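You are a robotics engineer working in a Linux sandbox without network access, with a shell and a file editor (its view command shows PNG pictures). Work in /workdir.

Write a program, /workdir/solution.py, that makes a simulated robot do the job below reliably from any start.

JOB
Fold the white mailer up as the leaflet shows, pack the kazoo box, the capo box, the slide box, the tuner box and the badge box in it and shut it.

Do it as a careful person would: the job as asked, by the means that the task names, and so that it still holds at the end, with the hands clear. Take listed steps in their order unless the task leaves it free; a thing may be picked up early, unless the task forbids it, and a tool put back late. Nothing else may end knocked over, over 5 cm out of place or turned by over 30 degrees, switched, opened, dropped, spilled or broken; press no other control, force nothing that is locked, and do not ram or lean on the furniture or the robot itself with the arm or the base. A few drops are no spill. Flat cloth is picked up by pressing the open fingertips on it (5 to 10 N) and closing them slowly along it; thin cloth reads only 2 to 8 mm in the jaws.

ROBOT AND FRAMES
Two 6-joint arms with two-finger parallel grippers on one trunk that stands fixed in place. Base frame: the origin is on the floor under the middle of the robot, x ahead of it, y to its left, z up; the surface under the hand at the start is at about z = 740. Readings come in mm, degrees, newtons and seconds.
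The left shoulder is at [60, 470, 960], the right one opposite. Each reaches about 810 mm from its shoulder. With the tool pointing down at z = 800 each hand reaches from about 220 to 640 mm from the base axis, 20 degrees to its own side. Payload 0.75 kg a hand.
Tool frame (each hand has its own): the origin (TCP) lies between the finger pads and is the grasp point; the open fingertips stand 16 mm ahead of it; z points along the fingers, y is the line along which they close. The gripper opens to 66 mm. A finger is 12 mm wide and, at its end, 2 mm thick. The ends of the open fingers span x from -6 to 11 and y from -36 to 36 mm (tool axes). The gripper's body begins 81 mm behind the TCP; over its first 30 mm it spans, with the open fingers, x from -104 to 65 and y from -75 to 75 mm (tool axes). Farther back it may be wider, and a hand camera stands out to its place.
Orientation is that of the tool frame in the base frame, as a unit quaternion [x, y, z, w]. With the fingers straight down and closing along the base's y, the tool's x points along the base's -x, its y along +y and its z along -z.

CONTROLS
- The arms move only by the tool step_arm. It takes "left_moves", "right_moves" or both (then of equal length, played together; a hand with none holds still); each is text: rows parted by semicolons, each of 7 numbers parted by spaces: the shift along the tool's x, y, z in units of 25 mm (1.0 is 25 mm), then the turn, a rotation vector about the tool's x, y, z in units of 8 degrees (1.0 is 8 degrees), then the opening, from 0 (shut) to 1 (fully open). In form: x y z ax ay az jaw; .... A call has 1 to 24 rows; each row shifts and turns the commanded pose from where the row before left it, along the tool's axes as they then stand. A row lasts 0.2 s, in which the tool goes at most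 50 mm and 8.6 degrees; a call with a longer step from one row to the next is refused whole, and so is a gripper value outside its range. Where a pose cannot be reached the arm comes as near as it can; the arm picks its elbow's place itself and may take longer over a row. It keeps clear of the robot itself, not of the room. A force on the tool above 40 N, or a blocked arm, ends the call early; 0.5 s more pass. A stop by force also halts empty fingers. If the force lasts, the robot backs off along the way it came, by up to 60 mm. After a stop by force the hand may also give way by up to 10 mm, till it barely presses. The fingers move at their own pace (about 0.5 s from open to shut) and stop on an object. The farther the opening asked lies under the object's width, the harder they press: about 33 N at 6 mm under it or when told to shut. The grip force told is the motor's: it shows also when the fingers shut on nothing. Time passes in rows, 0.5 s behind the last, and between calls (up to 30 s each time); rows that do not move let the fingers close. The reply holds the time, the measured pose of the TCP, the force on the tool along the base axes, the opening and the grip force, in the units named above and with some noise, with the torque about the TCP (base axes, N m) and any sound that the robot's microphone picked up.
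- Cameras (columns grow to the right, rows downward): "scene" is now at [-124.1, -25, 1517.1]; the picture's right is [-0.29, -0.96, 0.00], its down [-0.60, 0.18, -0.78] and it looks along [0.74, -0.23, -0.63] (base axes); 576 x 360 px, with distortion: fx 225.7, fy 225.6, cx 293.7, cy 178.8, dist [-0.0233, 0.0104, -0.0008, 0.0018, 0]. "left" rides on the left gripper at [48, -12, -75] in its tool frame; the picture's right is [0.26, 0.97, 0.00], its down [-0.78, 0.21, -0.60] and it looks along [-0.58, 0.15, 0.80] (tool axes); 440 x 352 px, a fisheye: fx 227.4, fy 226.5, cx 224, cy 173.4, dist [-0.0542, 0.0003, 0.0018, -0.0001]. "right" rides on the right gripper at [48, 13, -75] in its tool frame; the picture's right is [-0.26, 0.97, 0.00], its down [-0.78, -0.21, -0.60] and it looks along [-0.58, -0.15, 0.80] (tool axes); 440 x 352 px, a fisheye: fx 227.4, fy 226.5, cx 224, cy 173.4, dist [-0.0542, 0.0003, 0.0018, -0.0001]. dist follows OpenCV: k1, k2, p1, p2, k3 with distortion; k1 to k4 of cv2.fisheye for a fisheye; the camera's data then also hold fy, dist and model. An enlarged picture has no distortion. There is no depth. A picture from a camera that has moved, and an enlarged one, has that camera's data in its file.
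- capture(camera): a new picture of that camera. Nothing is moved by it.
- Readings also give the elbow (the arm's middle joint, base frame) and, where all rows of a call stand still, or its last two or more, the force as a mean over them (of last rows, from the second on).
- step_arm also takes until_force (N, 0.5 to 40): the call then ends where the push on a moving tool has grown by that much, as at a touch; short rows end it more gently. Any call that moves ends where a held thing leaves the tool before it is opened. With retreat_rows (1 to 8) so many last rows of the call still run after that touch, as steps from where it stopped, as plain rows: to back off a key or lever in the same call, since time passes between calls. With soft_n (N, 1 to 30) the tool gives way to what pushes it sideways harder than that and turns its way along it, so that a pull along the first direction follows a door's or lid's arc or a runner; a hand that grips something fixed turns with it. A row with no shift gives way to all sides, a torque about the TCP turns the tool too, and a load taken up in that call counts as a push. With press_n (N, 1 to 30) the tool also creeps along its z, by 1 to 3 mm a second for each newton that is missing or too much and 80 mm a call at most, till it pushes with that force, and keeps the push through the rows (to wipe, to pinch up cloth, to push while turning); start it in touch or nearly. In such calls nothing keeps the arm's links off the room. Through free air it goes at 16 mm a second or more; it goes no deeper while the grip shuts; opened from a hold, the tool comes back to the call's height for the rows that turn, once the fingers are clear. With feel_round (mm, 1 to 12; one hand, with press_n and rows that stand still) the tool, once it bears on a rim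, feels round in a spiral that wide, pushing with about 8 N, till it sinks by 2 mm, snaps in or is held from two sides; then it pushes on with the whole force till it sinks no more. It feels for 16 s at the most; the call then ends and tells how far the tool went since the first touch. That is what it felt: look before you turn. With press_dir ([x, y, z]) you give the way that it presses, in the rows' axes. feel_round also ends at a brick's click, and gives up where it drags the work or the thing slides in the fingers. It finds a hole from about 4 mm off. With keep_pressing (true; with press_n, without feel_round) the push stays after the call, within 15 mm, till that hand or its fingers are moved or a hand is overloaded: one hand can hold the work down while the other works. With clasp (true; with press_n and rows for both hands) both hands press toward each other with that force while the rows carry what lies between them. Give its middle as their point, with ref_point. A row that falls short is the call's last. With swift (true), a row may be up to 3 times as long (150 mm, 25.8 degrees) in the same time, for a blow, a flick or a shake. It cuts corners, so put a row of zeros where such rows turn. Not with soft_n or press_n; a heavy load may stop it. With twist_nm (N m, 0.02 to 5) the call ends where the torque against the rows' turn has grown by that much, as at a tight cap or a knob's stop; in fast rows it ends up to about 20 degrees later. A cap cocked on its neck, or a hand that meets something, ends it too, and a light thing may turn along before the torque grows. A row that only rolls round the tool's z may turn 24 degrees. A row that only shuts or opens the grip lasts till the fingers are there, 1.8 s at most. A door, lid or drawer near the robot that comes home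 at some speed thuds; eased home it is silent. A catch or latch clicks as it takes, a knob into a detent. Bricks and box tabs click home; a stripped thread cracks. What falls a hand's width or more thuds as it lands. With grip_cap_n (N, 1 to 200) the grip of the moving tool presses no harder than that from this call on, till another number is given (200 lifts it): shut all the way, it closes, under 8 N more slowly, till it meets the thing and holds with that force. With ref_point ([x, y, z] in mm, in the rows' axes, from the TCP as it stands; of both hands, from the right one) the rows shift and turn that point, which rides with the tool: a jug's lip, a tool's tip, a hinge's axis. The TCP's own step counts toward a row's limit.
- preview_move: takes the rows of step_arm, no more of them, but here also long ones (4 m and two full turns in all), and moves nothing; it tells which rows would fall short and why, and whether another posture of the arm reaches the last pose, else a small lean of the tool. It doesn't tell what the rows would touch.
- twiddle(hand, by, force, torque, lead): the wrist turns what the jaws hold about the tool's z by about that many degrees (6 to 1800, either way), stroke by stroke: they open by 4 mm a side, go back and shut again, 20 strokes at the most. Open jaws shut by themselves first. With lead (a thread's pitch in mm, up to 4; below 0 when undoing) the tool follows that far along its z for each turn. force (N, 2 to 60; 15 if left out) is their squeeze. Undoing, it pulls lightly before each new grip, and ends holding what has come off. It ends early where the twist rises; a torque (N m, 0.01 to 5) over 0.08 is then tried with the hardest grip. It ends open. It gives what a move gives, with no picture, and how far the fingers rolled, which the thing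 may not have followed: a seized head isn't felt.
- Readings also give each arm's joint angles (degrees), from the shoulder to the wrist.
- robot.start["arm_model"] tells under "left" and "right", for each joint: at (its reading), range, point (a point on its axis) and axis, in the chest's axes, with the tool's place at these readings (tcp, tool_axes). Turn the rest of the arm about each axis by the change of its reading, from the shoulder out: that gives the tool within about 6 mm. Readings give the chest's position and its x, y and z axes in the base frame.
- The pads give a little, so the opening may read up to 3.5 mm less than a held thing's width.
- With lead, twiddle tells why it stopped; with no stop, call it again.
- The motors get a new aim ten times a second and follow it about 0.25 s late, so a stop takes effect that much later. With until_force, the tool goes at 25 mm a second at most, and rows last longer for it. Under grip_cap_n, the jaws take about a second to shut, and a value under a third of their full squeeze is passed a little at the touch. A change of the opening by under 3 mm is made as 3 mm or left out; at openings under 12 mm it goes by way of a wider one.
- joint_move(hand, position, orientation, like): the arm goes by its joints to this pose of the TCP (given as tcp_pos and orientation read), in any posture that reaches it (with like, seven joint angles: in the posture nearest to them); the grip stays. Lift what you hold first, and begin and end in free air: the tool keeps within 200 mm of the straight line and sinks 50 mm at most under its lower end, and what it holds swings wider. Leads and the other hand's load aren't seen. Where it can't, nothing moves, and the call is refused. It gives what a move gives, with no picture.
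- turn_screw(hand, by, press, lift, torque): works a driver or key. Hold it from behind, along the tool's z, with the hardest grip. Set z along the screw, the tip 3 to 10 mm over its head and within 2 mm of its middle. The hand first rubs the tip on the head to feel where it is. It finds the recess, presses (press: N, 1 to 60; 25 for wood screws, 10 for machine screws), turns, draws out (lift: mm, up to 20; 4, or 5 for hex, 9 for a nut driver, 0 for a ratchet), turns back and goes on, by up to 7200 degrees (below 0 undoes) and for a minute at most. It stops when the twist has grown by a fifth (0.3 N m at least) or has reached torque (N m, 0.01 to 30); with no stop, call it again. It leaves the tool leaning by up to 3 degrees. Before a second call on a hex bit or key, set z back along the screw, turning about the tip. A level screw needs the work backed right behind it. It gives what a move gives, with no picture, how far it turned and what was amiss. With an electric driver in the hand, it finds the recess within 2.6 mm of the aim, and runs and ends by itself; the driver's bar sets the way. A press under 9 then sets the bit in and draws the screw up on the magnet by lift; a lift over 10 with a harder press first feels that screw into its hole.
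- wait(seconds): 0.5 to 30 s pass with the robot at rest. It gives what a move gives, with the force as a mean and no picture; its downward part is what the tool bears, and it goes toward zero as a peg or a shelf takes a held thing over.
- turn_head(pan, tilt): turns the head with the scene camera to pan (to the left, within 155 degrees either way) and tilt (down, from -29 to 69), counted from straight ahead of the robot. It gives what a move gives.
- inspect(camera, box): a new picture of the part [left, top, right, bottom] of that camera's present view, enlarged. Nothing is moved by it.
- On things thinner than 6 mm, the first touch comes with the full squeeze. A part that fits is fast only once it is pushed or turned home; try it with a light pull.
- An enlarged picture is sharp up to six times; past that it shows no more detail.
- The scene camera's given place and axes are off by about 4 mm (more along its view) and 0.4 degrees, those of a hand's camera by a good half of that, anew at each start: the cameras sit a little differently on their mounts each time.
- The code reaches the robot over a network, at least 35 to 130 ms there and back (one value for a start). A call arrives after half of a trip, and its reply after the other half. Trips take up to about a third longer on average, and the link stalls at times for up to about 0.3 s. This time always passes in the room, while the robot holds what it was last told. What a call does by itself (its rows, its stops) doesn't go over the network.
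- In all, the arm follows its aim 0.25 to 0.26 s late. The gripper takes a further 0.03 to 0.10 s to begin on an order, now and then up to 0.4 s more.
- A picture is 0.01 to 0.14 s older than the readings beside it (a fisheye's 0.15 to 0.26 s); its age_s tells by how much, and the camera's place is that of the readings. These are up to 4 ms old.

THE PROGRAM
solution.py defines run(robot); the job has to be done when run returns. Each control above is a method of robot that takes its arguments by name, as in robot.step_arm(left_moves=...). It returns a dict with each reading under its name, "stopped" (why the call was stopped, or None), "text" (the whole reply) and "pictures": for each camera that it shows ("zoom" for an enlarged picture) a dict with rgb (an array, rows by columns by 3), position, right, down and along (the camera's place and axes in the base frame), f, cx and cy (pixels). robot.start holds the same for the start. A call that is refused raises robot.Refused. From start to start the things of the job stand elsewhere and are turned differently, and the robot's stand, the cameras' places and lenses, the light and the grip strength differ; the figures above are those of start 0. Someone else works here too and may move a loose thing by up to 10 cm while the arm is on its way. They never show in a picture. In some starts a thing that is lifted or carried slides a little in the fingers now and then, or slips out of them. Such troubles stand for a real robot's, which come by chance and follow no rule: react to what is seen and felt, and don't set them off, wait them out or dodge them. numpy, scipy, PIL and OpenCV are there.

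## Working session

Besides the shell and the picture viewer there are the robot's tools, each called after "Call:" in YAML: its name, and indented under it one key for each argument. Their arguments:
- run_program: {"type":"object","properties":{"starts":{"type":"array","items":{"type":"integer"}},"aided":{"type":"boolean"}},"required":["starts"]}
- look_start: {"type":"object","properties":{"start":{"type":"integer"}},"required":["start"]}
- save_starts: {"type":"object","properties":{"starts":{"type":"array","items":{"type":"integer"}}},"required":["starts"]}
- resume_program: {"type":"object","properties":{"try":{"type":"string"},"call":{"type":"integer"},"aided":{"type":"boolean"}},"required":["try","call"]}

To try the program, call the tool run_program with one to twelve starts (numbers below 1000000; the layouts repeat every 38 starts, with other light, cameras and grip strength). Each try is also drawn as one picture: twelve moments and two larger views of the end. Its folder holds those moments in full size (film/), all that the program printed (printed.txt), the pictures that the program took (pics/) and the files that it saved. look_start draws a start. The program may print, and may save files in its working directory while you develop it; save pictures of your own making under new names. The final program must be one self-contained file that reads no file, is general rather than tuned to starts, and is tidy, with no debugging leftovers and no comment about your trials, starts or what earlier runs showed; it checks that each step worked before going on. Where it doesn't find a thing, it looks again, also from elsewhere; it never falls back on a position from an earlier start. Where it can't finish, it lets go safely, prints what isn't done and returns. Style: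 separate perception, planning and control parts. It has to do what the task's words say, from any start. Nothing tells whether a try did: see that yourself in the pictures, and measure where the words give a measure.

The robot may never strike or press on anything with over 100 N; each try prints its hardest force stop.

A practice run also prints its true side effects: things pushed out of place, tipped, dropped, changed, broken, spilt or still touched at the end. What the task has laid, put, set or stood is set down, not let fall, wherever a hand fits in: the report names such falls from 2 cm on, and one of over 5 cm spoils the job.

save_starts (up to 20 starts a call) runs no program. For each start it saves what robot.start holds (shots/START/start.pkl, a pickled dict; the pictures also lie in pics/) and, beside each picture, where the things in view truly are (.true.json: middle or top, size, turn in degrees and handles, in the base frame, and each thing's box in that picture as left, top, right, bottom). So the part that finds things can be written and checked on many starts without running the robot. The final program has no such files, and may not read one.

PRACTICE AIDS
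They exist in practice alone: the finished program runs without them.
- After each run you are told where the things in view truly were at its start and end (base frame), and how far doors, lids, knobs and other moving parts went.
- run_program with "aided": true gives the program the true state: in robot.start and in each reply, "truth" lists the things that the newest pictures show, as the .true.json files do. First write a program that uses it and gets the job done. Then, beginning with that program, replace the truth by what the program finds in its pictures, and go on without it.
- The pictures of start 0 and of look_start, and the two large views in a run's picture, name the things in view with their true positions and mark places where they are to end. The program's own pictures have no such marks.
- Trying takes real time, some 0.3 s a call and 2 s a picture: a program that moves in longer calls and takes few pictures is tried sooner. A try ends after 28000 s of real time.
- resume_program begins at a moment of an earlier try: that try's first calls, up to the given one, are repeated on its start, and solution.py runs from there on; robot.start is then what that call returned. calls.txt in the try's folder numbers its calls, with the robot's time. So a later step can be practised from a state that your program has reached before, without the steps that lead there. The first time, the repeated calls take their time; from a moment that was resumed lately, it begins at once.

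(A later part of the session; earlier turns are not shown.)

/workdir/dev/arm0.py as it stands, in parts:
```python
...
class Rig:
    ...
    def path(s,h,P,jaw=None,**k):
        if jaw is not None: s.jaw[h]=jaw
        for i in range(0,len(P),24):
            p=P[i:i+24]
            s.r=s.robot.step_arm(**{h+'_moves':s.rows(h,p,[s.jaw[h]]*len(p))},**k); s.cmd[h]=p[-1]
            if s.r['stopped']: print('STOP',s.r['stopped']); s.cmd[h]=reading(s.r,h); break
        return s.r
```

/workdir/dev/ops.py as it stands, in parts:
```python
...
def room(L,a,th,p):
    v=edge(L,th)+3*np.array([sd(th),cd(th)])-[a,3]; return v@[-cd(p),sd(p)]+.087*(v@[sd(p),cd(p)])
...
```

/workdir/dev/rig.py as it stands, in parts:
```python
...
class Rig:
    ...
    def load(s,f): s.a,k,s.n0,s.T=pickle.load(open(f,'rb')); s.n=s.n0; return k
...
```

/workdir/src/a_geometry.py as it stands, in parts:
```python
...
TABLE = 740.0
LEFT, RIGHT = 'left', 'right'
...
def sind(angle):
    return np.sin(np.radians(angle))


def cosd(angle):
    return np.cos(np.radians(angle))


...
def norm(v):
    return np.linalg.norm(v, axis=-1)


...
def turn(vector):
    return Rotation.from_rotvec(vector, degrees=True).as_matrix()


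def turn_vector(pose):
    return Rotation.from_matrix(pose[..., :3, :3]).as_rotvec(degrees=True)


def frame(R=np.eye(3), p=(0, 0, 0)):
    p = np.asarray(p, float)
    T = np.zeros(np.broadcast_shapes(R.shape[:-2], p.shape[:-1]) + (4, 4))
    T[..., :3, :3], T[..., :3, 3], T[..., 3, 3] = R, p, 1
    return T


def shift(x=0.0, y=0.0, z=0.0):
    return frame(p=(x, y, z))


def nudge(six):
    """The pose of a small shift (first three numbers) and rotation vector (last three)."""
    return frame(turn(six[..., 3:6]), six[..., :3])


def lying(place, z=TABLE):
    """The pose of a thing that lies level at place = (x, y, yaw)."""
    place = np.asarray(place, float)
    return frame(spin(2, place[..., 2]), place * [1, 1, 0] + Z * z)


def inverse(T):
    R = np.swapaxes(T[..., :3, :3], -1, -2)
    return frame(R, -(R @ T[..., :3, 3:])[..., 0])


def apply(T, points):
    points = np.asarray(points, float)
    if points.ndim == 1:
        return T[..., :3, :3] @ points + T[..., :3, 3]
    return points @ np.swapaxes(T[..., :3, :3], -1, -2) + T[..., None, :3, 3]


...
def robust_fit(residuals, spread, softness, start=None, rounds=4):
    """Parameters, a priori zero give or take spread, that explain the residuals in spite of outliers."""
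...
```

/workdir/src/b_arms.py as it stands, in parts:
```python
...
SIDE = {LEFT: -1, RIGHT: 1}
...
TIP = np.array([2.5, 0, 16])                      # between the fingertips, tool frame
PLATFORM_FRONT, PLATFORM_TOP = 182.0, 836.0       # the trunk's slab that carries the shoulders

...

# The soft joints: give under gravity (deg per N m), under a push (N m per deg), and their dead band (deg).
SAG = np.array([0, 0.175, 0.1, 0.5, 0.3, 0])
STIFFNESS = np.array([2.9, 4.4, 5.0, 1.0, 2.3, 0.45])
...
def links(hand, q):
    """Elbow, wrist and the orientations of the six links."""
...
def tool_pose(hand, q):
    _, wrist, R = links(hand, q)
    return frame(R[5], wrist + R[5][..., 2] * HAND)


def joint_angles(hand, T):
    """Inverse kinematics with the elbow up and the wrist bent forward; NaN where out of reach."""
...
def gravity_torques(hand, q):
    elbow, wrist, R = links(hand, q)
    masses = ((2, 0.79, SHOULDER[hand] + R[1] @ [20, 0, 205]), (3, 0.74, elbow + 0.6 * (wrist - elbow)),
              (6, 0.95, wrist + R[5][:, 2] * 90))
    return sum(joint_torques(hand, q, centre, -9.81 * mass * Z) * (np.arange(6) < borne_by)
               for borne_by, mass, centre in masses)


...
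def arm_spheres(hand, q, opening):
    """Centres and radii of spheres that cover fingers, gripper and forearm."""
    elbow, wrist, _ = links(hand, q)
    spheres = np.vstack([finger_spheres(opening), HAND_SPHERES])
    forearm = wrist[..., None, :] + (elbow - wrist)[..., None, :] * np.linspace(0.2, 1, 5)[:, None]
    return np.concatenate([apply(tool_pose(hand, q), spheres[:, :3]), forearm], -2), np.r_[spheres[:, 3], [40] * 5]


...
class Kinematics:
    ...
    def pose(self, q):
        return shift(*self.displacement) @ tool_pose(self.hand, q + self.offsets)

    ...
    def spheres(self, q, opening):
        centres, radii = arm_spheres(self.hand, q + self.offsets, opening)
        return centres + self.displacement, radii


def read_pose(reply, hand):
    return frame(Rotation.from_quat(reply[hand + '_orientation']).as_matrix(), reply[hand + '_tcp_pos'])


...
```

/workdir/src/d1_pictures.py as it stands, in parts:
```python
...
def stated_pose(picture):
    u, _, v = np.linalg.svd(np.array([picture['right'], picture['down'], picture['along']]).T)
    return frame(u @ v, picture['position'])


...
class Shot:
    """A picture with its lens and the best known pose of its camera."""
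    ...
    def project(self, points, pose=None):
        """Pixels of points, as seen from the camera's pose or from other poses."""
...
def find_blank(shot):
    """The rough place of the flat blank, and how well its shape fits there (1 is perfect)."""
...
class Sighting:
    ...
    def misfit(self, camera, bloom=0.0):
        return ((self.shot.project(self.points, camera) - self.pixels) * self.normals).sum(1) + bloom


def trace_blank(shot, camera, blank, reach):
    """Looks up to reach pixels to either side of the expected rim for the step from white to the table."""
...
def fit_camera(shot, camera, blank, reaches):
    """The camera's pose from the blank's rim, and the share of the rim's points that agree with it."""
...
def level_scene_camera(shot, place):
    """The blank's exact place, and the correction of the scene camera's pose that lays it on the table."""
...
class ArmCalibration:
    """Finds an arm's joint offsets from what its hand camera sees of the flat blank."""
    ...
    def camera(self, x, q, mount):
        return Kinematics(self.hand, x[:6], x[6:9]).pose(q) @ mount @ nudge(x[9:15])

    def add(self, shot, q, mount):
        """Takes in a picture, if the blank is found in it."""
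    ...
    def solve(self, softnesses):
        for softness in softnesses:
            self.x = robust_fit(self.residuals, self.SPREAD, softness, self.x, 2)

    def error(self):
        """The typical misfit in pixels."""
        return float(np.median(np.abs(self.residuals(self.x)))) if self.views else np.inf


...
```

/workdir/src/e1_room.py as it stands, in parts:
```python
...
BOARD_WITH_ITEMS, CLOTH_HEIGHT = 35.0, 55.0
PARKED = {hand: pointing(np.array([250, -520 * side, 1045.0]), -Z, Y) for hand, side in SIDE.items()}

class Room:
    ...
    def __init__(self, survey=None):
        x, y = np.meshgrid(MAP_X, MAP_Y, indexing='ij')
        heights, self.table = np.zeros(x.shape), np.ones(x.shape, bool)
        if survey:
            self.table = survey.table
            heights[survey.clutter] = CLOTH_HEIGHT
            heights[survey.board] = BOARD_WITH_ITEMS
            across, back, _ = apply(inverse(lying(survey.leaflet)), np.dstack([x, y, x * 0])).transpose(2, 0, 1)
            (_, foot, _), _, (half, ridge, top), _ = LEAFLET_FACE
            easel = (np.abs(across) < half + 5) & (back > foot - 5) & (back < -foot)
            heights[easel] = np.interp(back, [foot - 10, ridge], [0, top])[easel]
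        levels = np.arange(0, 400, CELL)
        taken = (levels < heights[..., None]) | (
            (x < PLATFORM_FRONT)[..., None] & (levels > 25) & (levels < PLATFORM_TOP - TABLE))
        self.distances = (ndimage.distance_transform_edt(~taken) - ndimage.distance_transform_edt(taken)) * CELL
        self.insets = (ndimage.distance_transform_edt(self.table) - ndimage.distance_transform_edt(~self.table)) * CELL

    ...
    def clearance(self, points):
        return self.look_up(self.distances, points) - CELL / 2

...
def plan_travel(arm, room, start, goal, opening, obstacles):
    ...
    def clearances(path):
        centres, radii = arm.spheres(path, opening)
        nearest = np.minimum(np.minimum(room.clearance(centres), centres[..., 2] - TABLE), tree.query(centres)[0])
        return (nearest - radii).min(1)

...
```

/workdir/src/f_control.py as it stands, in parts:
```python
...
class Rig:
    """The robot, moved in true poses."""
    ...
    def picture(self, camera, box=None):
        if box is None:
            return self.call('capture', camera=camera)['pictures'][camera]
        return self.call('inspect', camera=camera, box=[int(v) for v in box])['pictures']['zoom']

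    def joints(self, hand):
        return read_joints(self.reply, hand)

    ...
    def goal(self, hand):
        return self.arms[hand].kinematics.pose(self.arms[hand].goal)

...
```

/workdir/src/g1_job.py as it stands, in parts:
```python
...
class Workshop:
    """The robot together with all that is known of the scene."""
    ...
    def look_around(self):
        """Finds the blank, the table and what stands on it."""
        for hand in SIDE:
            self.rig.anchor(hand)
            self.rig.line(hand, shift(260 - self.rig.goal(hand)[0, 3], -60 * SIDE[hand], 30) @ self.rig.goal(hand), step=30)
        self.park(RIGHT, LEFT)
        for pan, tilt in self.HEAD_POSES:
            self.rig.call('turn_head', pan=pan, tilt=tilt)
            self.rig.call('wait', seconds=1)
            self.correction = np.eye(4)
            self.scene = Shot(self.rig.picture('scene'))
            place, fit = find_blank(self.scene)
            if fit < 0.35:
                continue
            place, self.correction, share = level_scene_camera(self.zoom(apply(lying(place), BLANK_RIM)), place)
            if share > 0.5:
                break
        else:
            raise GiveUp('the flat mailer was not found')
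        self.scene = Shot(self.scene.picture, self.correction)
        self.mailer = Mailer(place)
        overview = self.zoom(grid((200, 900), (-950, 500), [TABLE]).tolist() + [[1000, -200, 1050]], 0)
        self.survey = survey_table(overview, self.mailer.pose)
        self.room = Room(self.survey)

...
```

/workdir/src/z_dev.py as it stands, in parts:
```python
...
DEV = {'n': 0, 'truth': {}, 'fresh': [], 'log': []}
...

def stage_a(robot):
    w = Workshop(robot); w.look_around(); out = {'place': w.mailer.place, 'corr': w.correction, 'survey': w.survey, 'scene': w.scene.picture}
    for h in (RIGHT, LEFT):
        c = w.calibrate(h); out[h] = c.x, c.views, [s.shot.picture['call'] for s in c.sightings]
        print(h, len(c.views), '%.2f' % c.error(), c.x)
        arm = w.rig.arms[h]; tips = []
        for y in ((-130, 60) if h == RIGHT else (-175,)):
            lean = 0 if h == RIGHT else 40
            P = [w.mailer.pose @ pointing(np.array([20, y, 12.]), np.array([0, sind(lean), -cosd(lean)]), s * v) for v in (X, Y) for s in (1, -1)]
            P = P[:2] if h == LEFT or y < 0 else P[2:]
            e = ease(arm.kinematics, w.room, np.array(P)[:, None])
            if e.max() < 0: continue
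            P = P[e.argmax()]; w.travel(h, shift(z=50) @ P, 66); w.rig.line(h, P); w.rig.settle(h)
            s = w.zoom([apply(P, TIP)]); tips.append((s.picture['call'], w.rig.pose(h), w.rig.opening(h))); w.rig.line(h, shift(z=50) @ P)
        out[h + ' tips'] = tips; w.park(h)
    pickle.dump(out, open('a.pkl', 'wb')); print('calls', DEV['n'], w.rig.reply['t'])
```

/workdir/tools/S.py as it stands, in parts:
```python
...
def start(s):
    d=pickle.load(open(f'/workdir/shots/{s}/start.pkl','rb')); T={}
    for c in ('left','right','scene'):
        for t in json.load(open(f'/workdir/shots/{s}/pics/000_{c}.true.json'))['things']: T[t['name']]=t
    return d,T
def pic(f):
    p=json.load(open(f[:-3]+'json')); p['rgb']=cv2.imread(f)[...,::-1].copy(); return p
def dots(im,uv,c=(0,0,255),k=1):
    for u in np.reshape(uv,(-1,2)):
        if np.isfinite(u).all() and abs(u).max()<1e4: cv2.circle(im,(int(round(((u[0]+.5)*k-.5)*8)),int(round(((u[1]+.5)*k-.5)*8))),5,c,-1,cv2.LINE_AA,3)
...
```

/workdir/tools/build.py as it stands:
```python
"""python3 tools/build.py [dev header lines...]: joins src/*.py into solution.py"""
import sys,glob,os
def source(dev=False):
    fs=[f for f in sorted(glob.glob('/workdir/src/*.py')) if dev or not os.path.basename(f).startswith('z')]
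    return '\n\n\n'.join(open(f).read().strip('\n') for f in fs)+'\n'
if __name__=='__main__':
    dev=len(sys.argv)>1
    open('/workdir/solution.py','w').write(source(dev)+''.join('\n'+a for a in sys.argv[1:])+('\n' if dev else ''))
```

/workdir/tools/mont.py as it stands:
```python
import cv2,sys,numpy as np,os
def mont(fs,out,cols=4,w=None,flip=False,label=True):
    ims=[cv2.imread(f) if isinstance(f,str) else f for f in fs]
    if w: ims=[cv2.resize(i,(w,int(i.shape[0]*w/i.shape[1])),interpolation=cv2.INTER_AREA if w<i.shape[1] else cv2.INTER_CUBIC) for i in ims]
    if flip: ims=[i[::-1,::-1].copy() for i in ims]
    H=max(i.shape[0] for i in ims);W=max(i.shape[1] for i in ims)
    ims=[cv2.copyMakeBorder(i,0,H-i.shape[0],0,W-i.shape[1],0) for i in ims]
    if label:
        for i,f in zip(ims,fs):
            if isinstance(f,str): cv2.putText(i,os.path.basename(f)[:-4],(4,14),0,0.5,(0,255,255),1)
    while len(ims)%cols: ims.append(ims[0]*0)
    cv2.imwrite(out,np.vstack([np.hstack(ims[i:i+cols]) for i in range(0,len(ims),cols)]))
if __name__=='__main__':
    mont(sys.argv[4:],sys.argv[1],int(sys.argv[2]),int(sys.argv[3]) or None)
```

```bash
cd /workdir/src; python3 - <<'E'
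s=open('b_arms.py').read()
s=s.replace("PLATFORM_FRONT, PLATFORM_TOP = 182.0, 836.0       # the trunk's slab that carries the shoulders","TRUNK_FRONT = 184.0                               # the hands stay ahead of this")
open('b_arms.py','w').write(s)
s=open('e1_room.py').read()
s=s.replace("""(levels < heights[..., None]) | (
            (x < PLATFORM_FRONT)[..., None] & (levels > 25) & (levels < PLATFORM_TOP - TABLE))""","(levels < heights[..., None]) | ((x < TRUNK_FRONT)[..., None] & (levels > 25))")
s=s.replace("[250, -520 * side","[285, -540 * side")
s=s.replace("""        nearest = np.minimum(np.minimum(room.clearance(centres), centres[..., 2] - TABLE), tree.query(centres)[0])
        return (nearest - radii).min(1)""","""        fixed = np.minimum(room.clearance(centres), centres[..., 2] - TABLE) - radii
        return np.minimum(fixed[:, :-len(FOREARM_SPHERES)].min(1), (tree.query(centres)[0] - radii).min(1))""")
open('e1_room.py','w').write(s)
s=open('b_arms.py').read()
s=s.replace("np.linspace(0.2, 1, 5)[:, None]","FOREARM_SPHERES[:, None]").replace("""    return np.concatenate([apply(tool_pose(hand, q), spheres[:, :3]), forearm], -2), np.r_[spheres[:, 3], [40] * 5]""","""    centres = np.concatenate([apply(tool_pose(hand, q), spheres[:, :3]), forearm], -2)
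    return centres, np.r_[spheres[:, 3], [40] * len(FOREARM_SPHERES)]""").replace("""
# The soft joints""","""FOREARM_SPHERES = np.linspace(0.2, 1, 5)          # shares of the way from wrist to elbow

# The soft joints""")
open('b_arms.py','w').write(s)
s=open('g1_job.py').read()
s=s.replace("shift(260 -","shift(290 -")
open('g1_job.py','w').write(s)
s=open('z_dev.py').read()
s=s.replace("def stage_a(robot):\n","""def picklable():
    import sys, types
    m = types.ModuleType('<run_path>'); m.__dict__.update(globals()); sys.modules['<run_path>'] = m

def stage_a(robot):
    picklable()
""")
open('z_dev.py','w').write(s)
E
cd ../tools; echo "sys.modules['<run_path>']=sys.modules[__name__]" >> S.py
cat > t6.py <<'E'
from S import *
run=sys.argv[1]; s=int(run.split('start')[1]); D=f'/workdir/runs/{run}/pics/'; fs=sorted(glob.glob(D+'*.png'))
sc=[f for f in fs if f.endswith('scene.png')][1]; zs=[f for f in fs if f.endswith('zoom.png')]
place,_=find_blank(Shot(pic(sc))); place,C,share=level_scene_camera(Shot(pic(zs[0])),place); d,T=start(s); m=T['white mailer']
print(place-[*m['centre'][:2],m['yaw']%360],C[:3,3],turn_vector(C).round(2),share); ims=[]; out={}
for h in (RIGHT,LEFT):
    mount=inverse(read_pose(d,h))@stated_pose(d['pictures'][h]); c=ArmCalibration(h,lying(place))
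    for f in [f for f in fs if f.endswith(h+'.png')][1:]:
        sh=Shot(pic(f)); c.add(sh,joint_angles(h,sh.pose@inverse(mount)),mount)
    print(h,c.error(),c.x); out[h]=c
    E=[]
    for sg,v in zip(c.sightings,c.views):
        cam=c.camera(c.x,*v); x=robust_fit(lambda x:sg.misfit(cam@nudge(x),x[6]),[10]*3+[2]*3+[1],.4)
        tip=apply(inverse(mount),TIP); E.append([np.median(abs(sg.misfit(cam,c.x[15])))*10,np.median(abs(sg.misfit(cam@nudge(x),x[6])))*10,x[6]*10,*(apply(cam@nudge(x),tip)-apply(cam,tip))])
    print(np.array(E).T)
    for sg,v in list(zip(c.sightings,c.views))[::5]:
        im=sg.shot.picture['rgb'][...,::-1].copy(); dots(im,sg.shot.project(sg.points,c.camera(c.x,*v))); ims.append(im)
mont(ims,'/workdir/view/a.png',3)
E
python3 t6.py 060_start11
```

```text
[-4.9  3.8  0.1] [-0.  -1.4 -4.5] [-0.2  0.1 -0.1] 0.9900332225913622
right 0.2950432433217084 [-1.1 -0.1  0.3  4.4  0.1  2.5 -2.  -3.1  1.2  0.6  0.5 -4.5 -0.1 -0.1 -0.   0.5]
[[ 3.4  1.8  1.5  1.8  8.2  4.7  5.   3.8  3.1  2.3  2.9  2.3  6.3  4.3]
 [ 1.7  1.5  0.8  1.4  1.3  1.   1.   1.3  1.1  1.3  1.5  1.4  1.2  1.1]
 [ 5.5  5.3  5.4  5.7  1.9  4.7  5.5 10.3  2.8 10.1  4.3  5.9  2.7  4.5]
 [-0.8  0.2 -0.4 -0.6 -2.  -1.1 -1.8 -0.1 -1.4 -0.1 -0.1 -0.3  1.4  0.5]
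 [-0.7 -0.7 -2.6 -0.3  1.5  0.7 -0.2  0.4  0.3  0.3 -0.3 -0.4 -2.2 -1.3]
 [-0.4  0.2 -0.3  0.3  0.1 -0.7 -0.5  0.6 -0.4  1.4  0.4 -0.4 -0.5 -0.5]]
left 0.38026349462027736 [ -0.7  -0.4  -0.3   1.4  -0.1   1.6 -11.9   2.4  -2.6  -0.9   0.8   1.4  -0.2   0.3   0.2   0.3]
[[ 3.5  7.1  2.8  5.2  3.4  4.7  3.5  3.7  3.7  3.5  3.3  4.9  4.5  3.6]
 [ 2.1  1.5  1.2  0.8  1.1  1.1  1.   1.1  0.8  1.3  1.2  1.5  1.1  1.1]
 [ 2.1  2.1  2.   3.4  4.6  1.8  2.5 -0.7  2.7  3.6  3.7  5.7  0.6  1.7]
 [ 0.7 -1.3  1.   0.9  0.1  0.1  2.7  2.8  1.3  1.1  0.1  1.3 -2.   0.5]
 [-0.4  2.2 -1.4 -0.3  0.9  0.1  0.6  0.2 -0.1  0.5 -0.8  1.4 -1.1  1.1]
 [-0.2  0.  -0.3  0.7 -1.2  1.9 -0.2  1.3  0.3  1.1  3.6  1.9 -3.1  1.3]]
```

View /workdir/view/a.png

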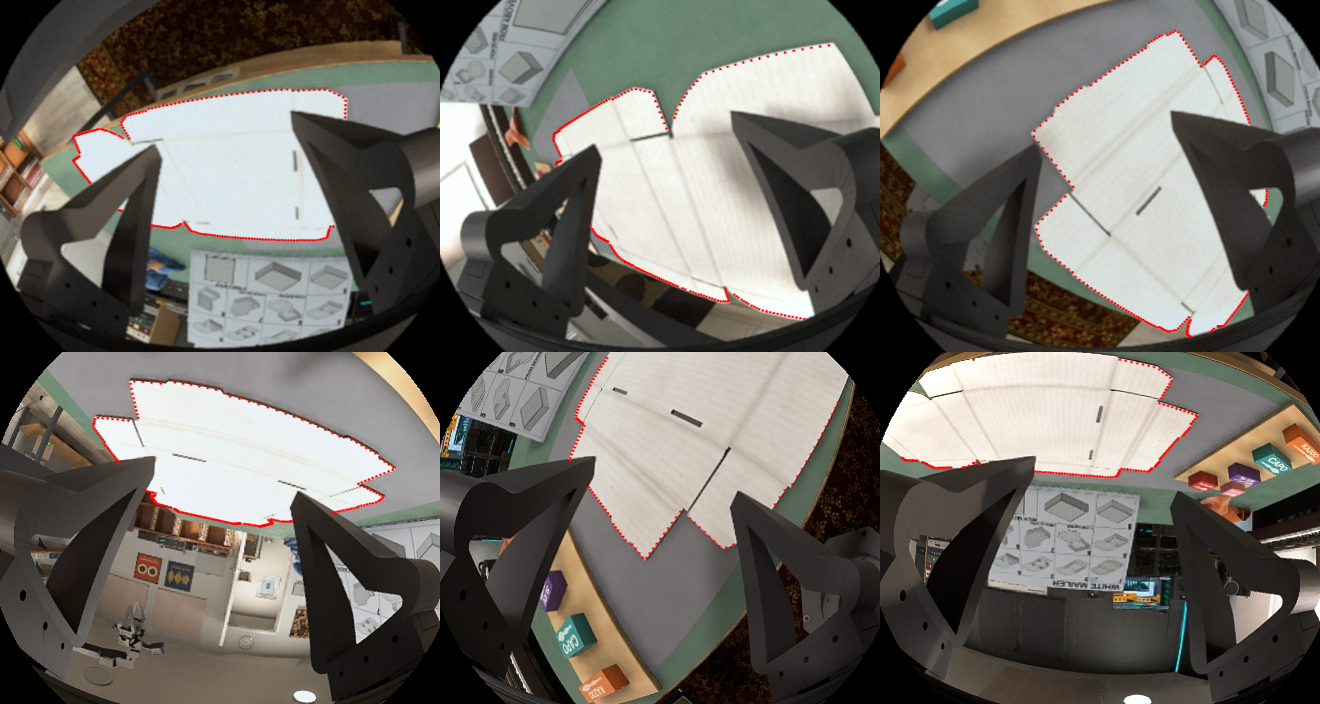

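```bash
cd /workdir; cat > /tmp/x.py <<'E'
Workshop.CALIBRATION_VIEWS=28
_pic=Rig.picture
def _p(self,camera,box=None):
    p=_pic(self,camera,box)
    if camera in SIDE: DEV['log'].append((p['call'],camera,self.joints(camera),self.arms[camera].heading.copy(),self.arms[camera].goal.copy(),self.reply['chest position'],self.reply['chest axes']))
    return p
Rig.picture=_p
def run(robot):
    try: stage_a(robot)
    finally: pickle.dump(DEV['log'],open('log.pkl','wb'))
E
python3 tools/build.py "$(cat /tmp/x.py)"
```

```text
(no output)
```

Call:
run_program:
  starts: [6,21,24]

```text
start 6: the program ran to its end; ended at 300 s after 198 calls; force stops 0; side effects: none; picture: runs/062_start6/film.png
truly, at the start (base frame, mm): white mailer middle [302.0, -416.0, 741.0], turned 156.0 degrees; kazoo box middle [217.0, 66.0, 760.0], turned 102.0 degrees; white mailer inside top [301.0, -418.0, 743.0], turned 156.0 degrees; capo box middle [289.0, 77.0, 759.0], turned 95.0 degrees; slide box middle [361.0, 88.0, 761.0], turned 104.0 degrees; tuner box middle [444.0, 56.0, 760.0], turned 96.0 degrees; badge box middle [430.0, 143.0, 758.0], turned 103.0 degrees; white mailer front wall middle [350.0, -308.0, 741.0], turned to -0.0 degrees (shut 90.0, open 0.0); order board middle [333.0, 84.0, 744.0], turned 99.0 degrees; white mailer wall top middle [362.0, -281.0, 741.0], turned to -0.0 degrees (shut 90.0, open 0.0); white mailer inner wall middle [374.0, -254.0, 741.0], turned to 0.0 degrees (shut 90.0, open 0.0); white mailer left front ear middle [471.0, -363.0, 741.0], turned to -0.0 degrees (shut 90.0, open 0.0); white mailer right front ear middle [228.0, -255.0, 741.0], turned to -0.0 degrees (shut 90.0, open 0.0); white mailer left side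 middle [423.0, -471.0, 741.0], turned to 0.0 degrees (shut 90.0, open 0.0); white mailer right side middle [180.0, -362.0, 741.0], turned to 0.0 degrees (shut 90.0, open 0.0); mailer leaflet middle [619.0, -315.0, 873.0], turned -74.0 degrees
truly, at the end (base frame, mm): white mailer middle [302.0, -416.0, 741.0], turned 156.0 degrees; kazoo box middle [217.0, 66.0, 760.0], turned 102.0 degrees; white mailer inside top [301.0, -418.0, 743.0], turned 156.0 degrees; capo box middle [289.0, 77.0, 759.0], turned 95.0 degrees; slide box middle [361.0, 88.0, 761.0], turned 104.0 degrees; tuner box middle [444.0, 56.0, 760.0], turned 96.0 degrees; badge box middle [430.0, 143.0, 758.0], turned 103.0 degrees; white mailer back wall middle [254.0, -524.0, 741.0], turned to -0.0 degrees (shut 90.0, open 0.0); white mailer left back ear middle [375.0, -578.0, 741.0], turned to 0.0 degrees (shut 90.0, open 0.0); white mailer lid middle [207.0, -628.0, 741.0], turned to -0.0 degrees (shut 90.0, open 0.0); white mailer left lid wing middle [318.0, -681.0, 741.0], turned to 0.0 degrees (shut 90.0, open 0.0); white mailer left side middle [423.0, -471.0, 741.0], turned to 0.0 degrees (shut 90.0, open 0.0); white mailer right back ear middle [132.0, -469.0, 741.0], turned to 0.0 degrees (shut 90.0, open 0.0); white mailer right lid wing middle [94.0, -581.0, 741.0], turned to 0.0 degrees (shut 90.0, open 0.0); white mailer right side middle [180.0, -362.0, 741.0], turned to 0.0 degrees (shut 90.0, open 0.0); white mailer lid flap middle [163.0, -727.0, 741.0], turned to 0.0 degrees (shut 90.0, open 0.0)
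truly, parts that move: white mailer front wall turns from 90 (shut) to 0 (open) degrees: -0 at the start, -0 to -0 on the way, -0 at the end; white mailer wall top turns from 90 (shut) to 0 (open) degrees: -0 at the start, -0 to -0 on the way, -0 at the end; white mailer inner wall turns from 90 (shut) to 0 (open) degrees: 0 at the start, 0 to 0 on the way, 0 at the end; white mailer left front ear turns from 90 (shut) to 0 (open) degrees: -0 at the start, -0 to -0 on the way, -0 at the end; white mailer right front ear turns from 90 (shut) to 0 (open) degrees: -0 at the start, -0 to -0 on the way, -0 at the end; white mailer left side turns from 90 (shut) to 0 (open) degrees: 0 at the start, 0 to 0 on the way, 0 at the end; white mailer right side turns from 90 (shut) to 0 (open) degrees: 0 at the start, 0 to 0 on the way, 0 at the end; white mailer back wall turns from 90 (shut) to 0 (open) degrees: -0 at the start, -0 to -0 on the way, -0 at the end
right 24 0.25 [ -0.8   0.2  -0.    2.6  -0.8  -1.8 -10.8  -3.2   1.3   0.4   2.1   0.3  -0.2  -0.1  -0.1   0.2]
left 20 0.20 [ 0.1  0.4  0.5  0.2  3.3 -2.   8.4 -0.2  3.1  2.7  2.  -2.  -0.1  0.  -0.   0.2]
calls 198 299.8

start 21: the program ran to its end; ended at 321 s after 201 calls; force stops 0; side effects: none; picture: runs/062_start21/film.png
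truly, at the start (base frame, mm): white mailer middle [374.0, -350.0, 741.0], turned 154.0 degrees; kazoo box middle [401.0, 201.0, 760.0], turned 9.0 degrees; white mailer inside top [373.0, -352.0, 743.0], turned 154.0 degrees; capo box middle [408.0, 129.0, 759.0], turned 2.0 degrees; slide box middle [415.0, 56.0, 761.0], turned 11.0 degrees; tuner box middle [379.0, -25.0, 760.0], turned 3.0 degrees; badge box middle [467.0, -16.0, 758.0], turned 10.0 degrees; order board middle [412.0, 84.0, 744.0], turned 6.0 degrees; white mailer right front ear middle [305.0, -186.0, 741.0], turned to -0.0 degrees (shut 90.0, open 0.0); white mailer front wall middle [425.0, -244.0, 741.0], turned to -0.0 degrees (shut 90.0, open 0.0); white mailer wall top middle [438.0, -217.0, 741.0], turned to -0.0 degrees (shut 90.0, open 0.0); white mailer inner wall middle [451.0, -190.0, 741.0], turned to -0.0 degrees (shut 90.0, open 0.0); white mailer right side middle [254.0, -292.0, 741.0], turned to 0.0 degrees (shut 90.0, open 0.0); orange cloth middle [607.0, 144.0, 757.0], its own corners [[582.0, 241.0, 741.0], [616.0, 168.0, 741.0], [694.0, 56.0, 741.0], [521.0, 135.0, 741.0]], 29% lying open; white mailer left front ear middle [545.0, -302.0, 741.0], turned to -0.0 degrees (shut 90.0, open 0.0); mailer leaflet middle [670.0, -249.0, 873.0], turned -88.0 degrees
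truly, at the end (base frame, mm): white mailer middle [374.0, -350.0, 741.0], turned 154.0 degrees; kazoo box middle [401.0, 201.0, 760.0], turned 9.0 degrees; white mailer inside top [373.0, -352.0, 743.0], turned 154.0 degrees; capo box middle [408.0, 129.0, 759.0], turned 2.0 degrees; slide box middle [415.0, 56.0, 761.0], turned 11.0 degrees; tuner box middle [405.0, -9.0, 760.0], turned 2.0 degrees; badge box middle [467.0, -16.0, 758.0], turned 10.0 degrees; white mailer lid middle [273.0, -558.0, 741.0], turned to 0.0 degrees (shut 90.0, open 0.0); white mailer back wall middle [322.0, -457.0, 741.0], turned to -0.0 degrees (shut 90.0, open 0.0); white mailer left lid wing middle [382.0, -615.0, 741.0], turned to 0.0 degrees (shut 90.0, open 0.0); white mailer right lid wing middle [161.0, -508.0, 741.0], turned to 0.0 degrees (shut 90.0, open 0.0); white mailer lid flap middle [226.0, -656.0, 741.0], turned to 0.0 degrees (shut 90.0, open 0.0); white mailer left back ear middle [442.0, -514.0, 741.0], turned to 0.0 degrees (shut 90.0, open 0.0); white mailer right back ear middle [203.0, -398.0, 741.0], turned to 0.0 degrees (shut 90.0, open 0.0); white mailer left side middle [494.0, -408.0, 741.0], turned to 0.0 degrees (shut 90.0, open 0.0); white mailer right side middle [254.0, -292.0, 741.0], turned to 0.0 degrees (shut 90.0, open 0.0)
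truly, parts that move: white mailer right front ear turns from 90 (shut) to 0 (open) degrees: -0 at the start, -0 to -0 on the way, -0 at the end; white mailer front wall turns from 90 (shut) to 0 (open) degrees: -0 at the start, -0 to -0 on the way, -0 at the end; white mailer wall top turns from 90 (shut) to 0 (open) degrees: -0 at the start, -0 to -0 on the way, -0 at the end; white mailer inner wall turns from 90 (shut) to 0 (open) degrees: -0 at the start, -0 to -0 on the way, -0 at the end; white mailer right side turns from 90 (shut) to 0 (open) degrees: 0 at the start, 0 to 0 on the way, 0 at the end; white mailer left front ear turns from 90 (shut) to 0 (open) degrees: -0 at the start, -0 to -0 on the way, -0 at the end; white mailer left side turns from 90 (shut) to 0 (open) degrees: 0 at the start, 0 to 0 on the way, 0 at the end; white mailer right back ear turns from 90 (shut) to 0 (open) degrees: 0 at the start, 0 to 0 on the way, 0 at the end
right 28 0.26 [ 0.   0.1 -0.3  0.6 -2.1  2.2 -8.7 -0.8 -0.2  0.3  1.8 -3.3  0.2 -0.1 -0.1  0.4]
left 26 0.18 [-0.1  0.  -0.1 -0.1  1.2 -2.1  0.5 -0.4  0.1 -2.3  0.2  1.8 -0.4 -0.1  0.   0.1]
calls 201 321.0

start 24: the program ran to its end; ended at 334 s after 208 calls; force stops 0; side effects: none; picture: runs/062_start24/film.png
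truly, at the start (base frame, mm): white mailer middle [394.0, -132.0, 741.0], turned -165.0 degrees; kazoo box middle [549.0, 202.0, 760.0], turned -100.0 degrees; white mailer inside top [395.0, -134.0, 743.0], turned -165.0 degrees; capo box middle [478.0, 219.0, 759.0], turned -107.0 degrees; slide box middle [407.0, 236.0, 761.0], turned -98.0 degrees; tuner box middle [342.0, 297.0, 760.0], turned -106.0 degrees; badge box middle [322.0, 211.0, 758.0], turned -99.0 degrees; white mailer front wall middle [364.0, -18.0, 741.0], turned to -0.0 degrees (shut 90.0, open 0.0); order board middle [434.0, 230.0, 744.0], turned -103.0 degrees; white mailer wall top middle [357.0, 11.0, 741.0], turned to -0.0 degrees (shut 90.0, open 0.0); white mailer inner wall middle [349.0, 39.0, 741.0], turned to -0.0 degrees (shut 90.0, open 0.0); white mailer right front ear middle [236.0, -52.0, 741.0], turned to -0.0 degrees (shut 90.0, open 0.0); white mailer right side middle [265.0, -166.0, 741.0], turned to 0.0 degrees (shut 90.0, open 0.0); white mailer left front ear middle [493.0, 15.0, 741.0], turned to -0.0 degrees (shut 90.0, open 0.0); white mailer left side middle [523.0, -99.0, 741.0], turned to 0.0 degrees (shut 90.0, open 0.0); white mailer back wall middle [424.0, -247.0, 741.0], turned to -0.0 degrees (shut 90.0, open 0.0)
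truly, at the end (base frame, mm): white mailer middle [394.0, -132.0, 741.0], turned -165.0 degrees; kazoo box middle [549.0, 202.0, 760.0], turned -100.0 degrees; white mailer inside top [395.0, -134.0, 743.0], turned -165.0 degrees; capo box middle [478.0, 219.0, 759.0], turned -107.0 degrees; slide box middle [407.0, 236.0, 761.0], turned -98.0 degrees; tuner box middle [342.0, 297.0, 760.0], turned -106.0 degrees; badge box middle [322.0, 211.0, 758.0], turned -99.0 degrees; white mailer right lid wing middle [335.0, -390.0, 741.0], turned to 0.0 degrees (shut 90.0, open 0.0); white mailer lid flap middle [480.0, -461.0, 741.0], turned to 0.0 degrees (shut 90.0, open 0.0); white mailer lid middle [453.0, -356.0, 741.0], turned to 0.0 degrees (shut 90.0, open 0.0); white mailer right back ear middle [295.0, -280.0, 741.0], turned to 0.0 degrees (shut 90.0, open 0.0)
truly, parts that move: white mailer front wall turns from 90 (shut) to 0 (open) degrees: -0 at the start, -0 to -0 on the way, -0 at the end; white mailer wall top turns from 90 (shut) to 0 (open) degrees: -0 at the start, -0 to -0 on the way, -0 at the end; white mailer inner wall turns from 90 (shut) to 0 (open) degrees: -0 at the start, -0 to -0 on the way, -0 at the end; white mailer right front ear turns from 90 (shut) to 0 (open) degrees: -0 at the start, -0 to -0 on the way, -0 at the end; white mailer right side turns from 90 (shut) to 0 (open) degrees: 0 at the start, 0 to 0 on the way, 0 at the end; white mailer left front ear turns from 90 (shut) to 0 (open) degrees: -0 at the start, -0 to -0 on the way, -0 at the end; white mailer left side turns from 90 (shut) to 0 (open) degrees: 0 at the start, 0 to 0 on the way, 0 at the end; white mailer back wall turns from 90 (shut) to 0 (open) degrees: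 -0 at the start, -0 to -0 on the way, -0 at the end
right 26 0.24 [ 1.   0.2 -0.1 -2.8  1.3  2.   9.5  3.9  1.1  1.  -1.9  0.2  0.1  0.1  0.1  0.6]
left 28 0.22 [-0.6 -0.1  0.3  1.8  1.2  0.3  4.4  5.1  1.4 -1.6 -2.5  2.8 -0.2 -0.1 -0.   0.2]
calls 208 333.8
```

```bash
cd /workdir/tools; cat > t7.py <<'E'
from S import *
ims=[]; DATA=[]
for s in (6,21,24):
    D=f'/workdir/runs/062_start{s}/'; A=pickle.load(open(D+'a.pkl','rb')); log={l[0]:l for l in pickle.load(open(D+'log.pkl','rb'))}; B=lying(A['place']); m=start(s)[1]['white mailer']
    print(s,A['place']-[*m['centre'][:2],m['yaw']%360],A['corr'][:3,3],turn_vector(A['corr']).round(2))
    for h in (RIGHT,LEFT):
        x,views,calls=A[h]; c=ArmCalibration(h,B); V=[]
        for v,n in zip(views,calls):
            sh=Shot(pic(D+f'pics/{n:03d}_{h}.png')); cam,_=fit_camera(sh,c.camera(x,*v),B,(4,3)); sg=trace_blank(sh,cam,B,3)
            y=robust_fit(lambda y:sg.misfit(cam@nudge(y),y[6]),[10]*3+[2]*3+[1],.3); cam=cam@nudge(y); e=sg.misfit(cam,y[6]); k=abs(e)<.6
            J=np.stack([(sg.misfit(cam@nudge(d),y[6]+d[6])-e)/.01 for d in np.eye(7)*.01],1)[k]; C=np.linalg.inv(J.T@J/.25**2*min(1,25/k.sum())+np.diag([1e-3]*6+[1/.4**2]))[:6,:6]
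            V.append((v[0],v[1],cam,C,log[n][3],gravity_torques(h,v[0])))
        DATA.append((s,h,x,V))
        for n,T,o in A[h+' tips']:
            sh=Shot(pic(D+f'pics/{n:03d}_zoom.png'),A['corr']); P=apply(T,[[xx,sd*(o/2+.5),16] for sd in(-1,1) for xx in(-2,2.5,7)]); u=sh.project(P); c0=u.mean(0).astype(int)
            im=cv2.resize(sh.picture['rgb'][...,::-1],None,fx=3,fy=3,interpolation=cv2.INTER_CUBIC).copy(); dots(im,u,(0,0,255),3)
            ims.append(im[max(c0[1]-55,0)*3:(c0[1]+55)*3,(c0[0]-62)*3:(c0[0]+62)*3])
pickle.dump(DATA,open('/workdir/view/caldata.pkl','wb')); mont(ims,'/workdir/view/a.png',4)
E
python3 t7.py; cat > t8.py <<'E'
from S import *
DATA=pickle.load(open('/workdir/view/caldata.pkl','rb'))
SP=dict(off=[3]*6,disp=[6]*3,seat=[2.5]*3+[.4]*3,flex=[.1,.1,.1,.4,.4,.4],lash=[.2]*6,head=[.2]*6,tilt=[.3]*2,link=[1.5]*6,gain=[.5]*6,ecc=[.3]*12)
def cam(h,P,v):
    q,mount,_,_,hd,g=v; z=lambda n:P.get(n,np.zeros(len(SP[n])))
    qq=q+z('off')+z('flex')*g+z('lash')*np.tanh(g/.05)+z('head')*hd+z('gain')*(q-[30,10,100,0,70,0])/57+z('ecc')[:6]*sind(q)+z('ecc')[6:]*cosd(q)
    T=tool_pose(h,qq); _,_,R=links(h,qq); T[:3,3]+=R[1]@z('link')[:3]+R[2]@z('link')[3:]
    return shift(*z('disp'))@shift(400,0,740)@frame(turn([*z('tilt'),0]))@shift(-400,0,-740)@T@mount@nudge(z('seat'))
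def err(h,P,v): D=inverse(v[2])@cam(h,P,v); return np.r_[D[:3,3],turn_vector(D)]
for extra in ([],['flex'],['lash'],['head'],['tilt'],['link'],['gain'],['ecc'],['flex','lash','head','tilt','link']):
    names=['off','disp','seat']+extra; sp=np.concatenate([SP[n] for n in names]); cut=np.cumsum([len(SP[n]) for n in names])[:-1]; out=[]; XS=[]
    for s,h,x0,V in DATA:
        un=lambda x:dict(zip(names,np.split(x,cut))); x=np.r_[x0[:15],np.zeros(len(sp)-15)]
        W=[np.linalg.inv(np.linalg.cholesky(v[3]+np.diag([.2]*3+[.04]*3)**2)) for v in V]
        e=np.array([err(h,un(x),v) for v in V]); J=np.stack([(np.array([err(h,un(x+d),v) for v in V])-e)/.01 for d in np.eye(len(x))*.01],2)
        we=np.array([w@a for w,a in zip(W,e)]); wJ=np.array([w@a for w,a in zip(W,J)]); E=[];chi=[]
        for i in range(len(V)+1):
            k=np.arange(len(V))!=i; A=wJ[k].reshape(-1,len(x)); d=-np.linalg.solve(A.T@A+np.diag(sp**-2.),A.T@we[k].ravel()+x/sp**2)
            if i<len(V): r=e[i]+J[i]@d; tip=apply(inverse(V[i][1]),TIP); E.append(norm(apply(nudge(r),tip)-tip)); chi.append(norm(W[i]@r))
        out.append((np.median(E),np.median(chi))); XS.append((x+d)[15:])
    print(extra,np.array(out).T.round(1).tolist())
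    if extra and extra[0] in('flex','lash','head') and len(extra)==1: print((np.array(XS)*100).round().astype(int).tolist())
E
python3 t8.py
```

```text
6 [-7.1 -1.9 -0.1] [ 0.  -0.9 -2.8] [-0.2 -0.1  0.1]Traceback (most recent call last):
  File "/workdir/tools/t7.py", line 9, in <module>
    sh=Shot(pic(D+f'pics/{n:03d}_{h}.png')); cam,_=fit_camera(sh,c.camera(x,*v),B,(4,3)); sg=trace_blank(sh,cam,B,3)
            ~~~^^^^^^^^^^^^^^^^^^^^^^^^^^^
  File "/workdir/tools/S.py", line 12, in pic
    p=json.load(open(f[:-3]+'json')); p['rgb']=cv2.imread(f)[...,::-1].copy(); return p
                ~~~~^^^^^^^^^^^^^^^
FileNotFoundError: [Errno 2] No such file or directory: '/workdir/runs/062_start6/pics/015_right.json'
Traceback (most recent call last):
  File "/workdir/tools/t8.py", line 2, in <module>
    DATA=pickle.load(open('/workdir/view/caldata.pkl','rb'))
                     ~~~~^^^^^^^^^^^^^^^^^^^^^^^^^^^^^^^^^^
FileNotFoundError: [Errno 2] No such file or directory: '/workdir/view/caldata.pkl'
```

View /workdir/view/a.png

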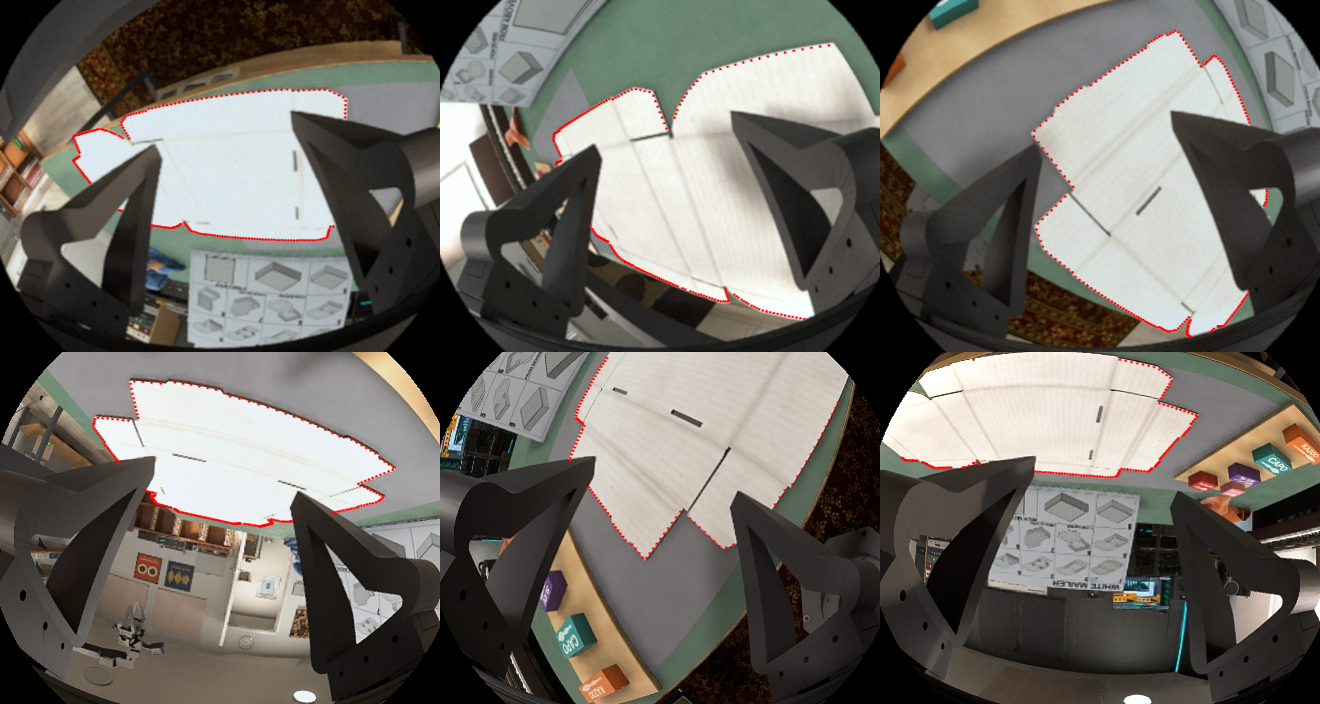

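```bash
cd /workdir; ls runs/062_start6/pics | grep png | head -12 | tr '\n' ' '; ls runs/062_start6/pics | grep -c png; head -22 runs/062_start6/calls.txt | tr '\n' ';'; grep -c "capture\|inspect" runs/062_start6/calls.txt
```

```text
000_left.png 000_right.png 000_scene.png 011_scene.png 012_zoom.png 013_zoom.png 018_right.png 022_right.png 025_right.png 029_right.png 033_right.png 036_right.png 64
1 2.3 s joint_move;2 3.5 s step_arm;3 4.3 s joint_move;4 5.5 s step_arm;5 7.5 s step_arm;6 11.4 s step_arm;7 12.6 s turn_head;8 14.2 s wait;9 14.2 s capture;10 14.6 s inspect;11 14.8 s inspect;12 22.4 s step_arm;13 25.4 s step_arm;14 26.5 s wait;15 26.6 s capture;16 29.2 s step_arm;17 30.3 s wait;18 30.4 s capture;19 32.5 s step_arm;20 33.6 s wait;21 33.7 s capture;22 35.5 s step_arm;61
```

```bash
cd /workdir/tools; cat >> S.py <<'E'
def picmap(D):
    calls=[int(l.split()[0]) for l in open(D+'calls.txt') if l.split()[-1] in('capture','inspect')]; fs=sorted(glob.glob(D+'pics/*.png'),key=lambda f:int(os.path.basename(f).split('_')[0]))
    fs=[f for f in fs if not os.path.basename(f).startswith('000')]; return dict(zip(calls[::-1],fs[::-1]))
E
sed -i "s|pic(D+f'pics/{n:03d}_{h}.png')|pic(picmap(D)[n])|; s|pic(D+f'pics/{n:03d}_zoom.png')|pic(picmap(D)[n])|" t7.py; python3 t7.py; python3 t8.py
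```

```text
6 [-7.1 -1.9 -0.1] [ 0.  -0.9 -2.8] [-0.2 -0.1  0.1]
21 [-0.9  0.2  0.4] [ 0.  -0.4 -1.3] [-0.6 -0.4  0.3]
24 [ 2.9  2.6 -0.2] [-0.  -0.1 -0.2] [ 0.1  0.3 -0.2]
[] [[1.8, 2.8, 1.3, 1.5, 1.5, 1.6], [3.6, 3.7, 3.5, 2.5, 3.5, 3.3]]
['flex'] [[1.8, 2.6, 1.3, 1.5, 1.5, 1.4], [3.9, 3.5, 3.5, 2.5, 3.7, 2.8]]
[[0, 1, -3, -19, 5, 0], [0, 2, 2, 38, -1, 0], [0, 2, -4, -10, -3, 0], [0, -2, -3, 15, -1, 0], [0, -1, 0, -22, -14, 0], [0, 3, 0, -19, -9, 0]]
['lash'] [[1.9, 2.8, 1.3, 1.4, 1.4, 1.5], [3.8, 3.9, 3.5, 2.4, 3.5, 3.1]]
[[0, 0, 0, -5, -1, 0], [0, 0, 0, 3, -2, 0], [0, 0, 0, -1, -3, 0], [0, 0, 0, 6, 1, 0], [0, 0, 0, -5, -2, 0], [0, 0, 0, -7, -3, 0]]
['head'] [[1.8, 2.4, 1.2, 1.5, 1.5, 1.6], [3.8, 3.4, 3.7, 2.5, 3.6, 3.4]]
[[-1, 2, 4, 3, 1, -2], [-4, 0, -1, -4, -3, 5], [0, 4, 1, -1, -1, 1], [0, -1, -1, -2, -1, 2], [0, -1, -1, 2, 0, 0], [0, -1, -3, 1, -1, 1]]
['tilt'] [[1.8, 3.0, 1.3, 1.4, 1.5, 1.4], [3.8, 3.4, 3.6, 2.1, 3.7, 3.0]]
['link'] [[1.8, 2.3, 1.2, 1.5, 1.5, 1.2], [3.7, 3.2, 3.3, 2.4, 3.6, 2.7]]
['gain'] [[1.8, 2.3, 1.3, 1.5, 1.5, 1.4], [3.9, 3.5, 3.5, 2.6, 3.7, 2.9]]
['ecc'] [[1.6, 2.4, 1.2, 1.5, 1.5, 1.3], [3.7, 3.4, 3.5, 2.7, 3.8, 3.0]]
['flex', 'lash', 'head', 'tilt', 'link'] [[1.8, 2.2, 1.2, 1.5, 1.4, 1.2], [3.8, 3.3, 3.7, 2.1, 3.6, 2.5]]
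```

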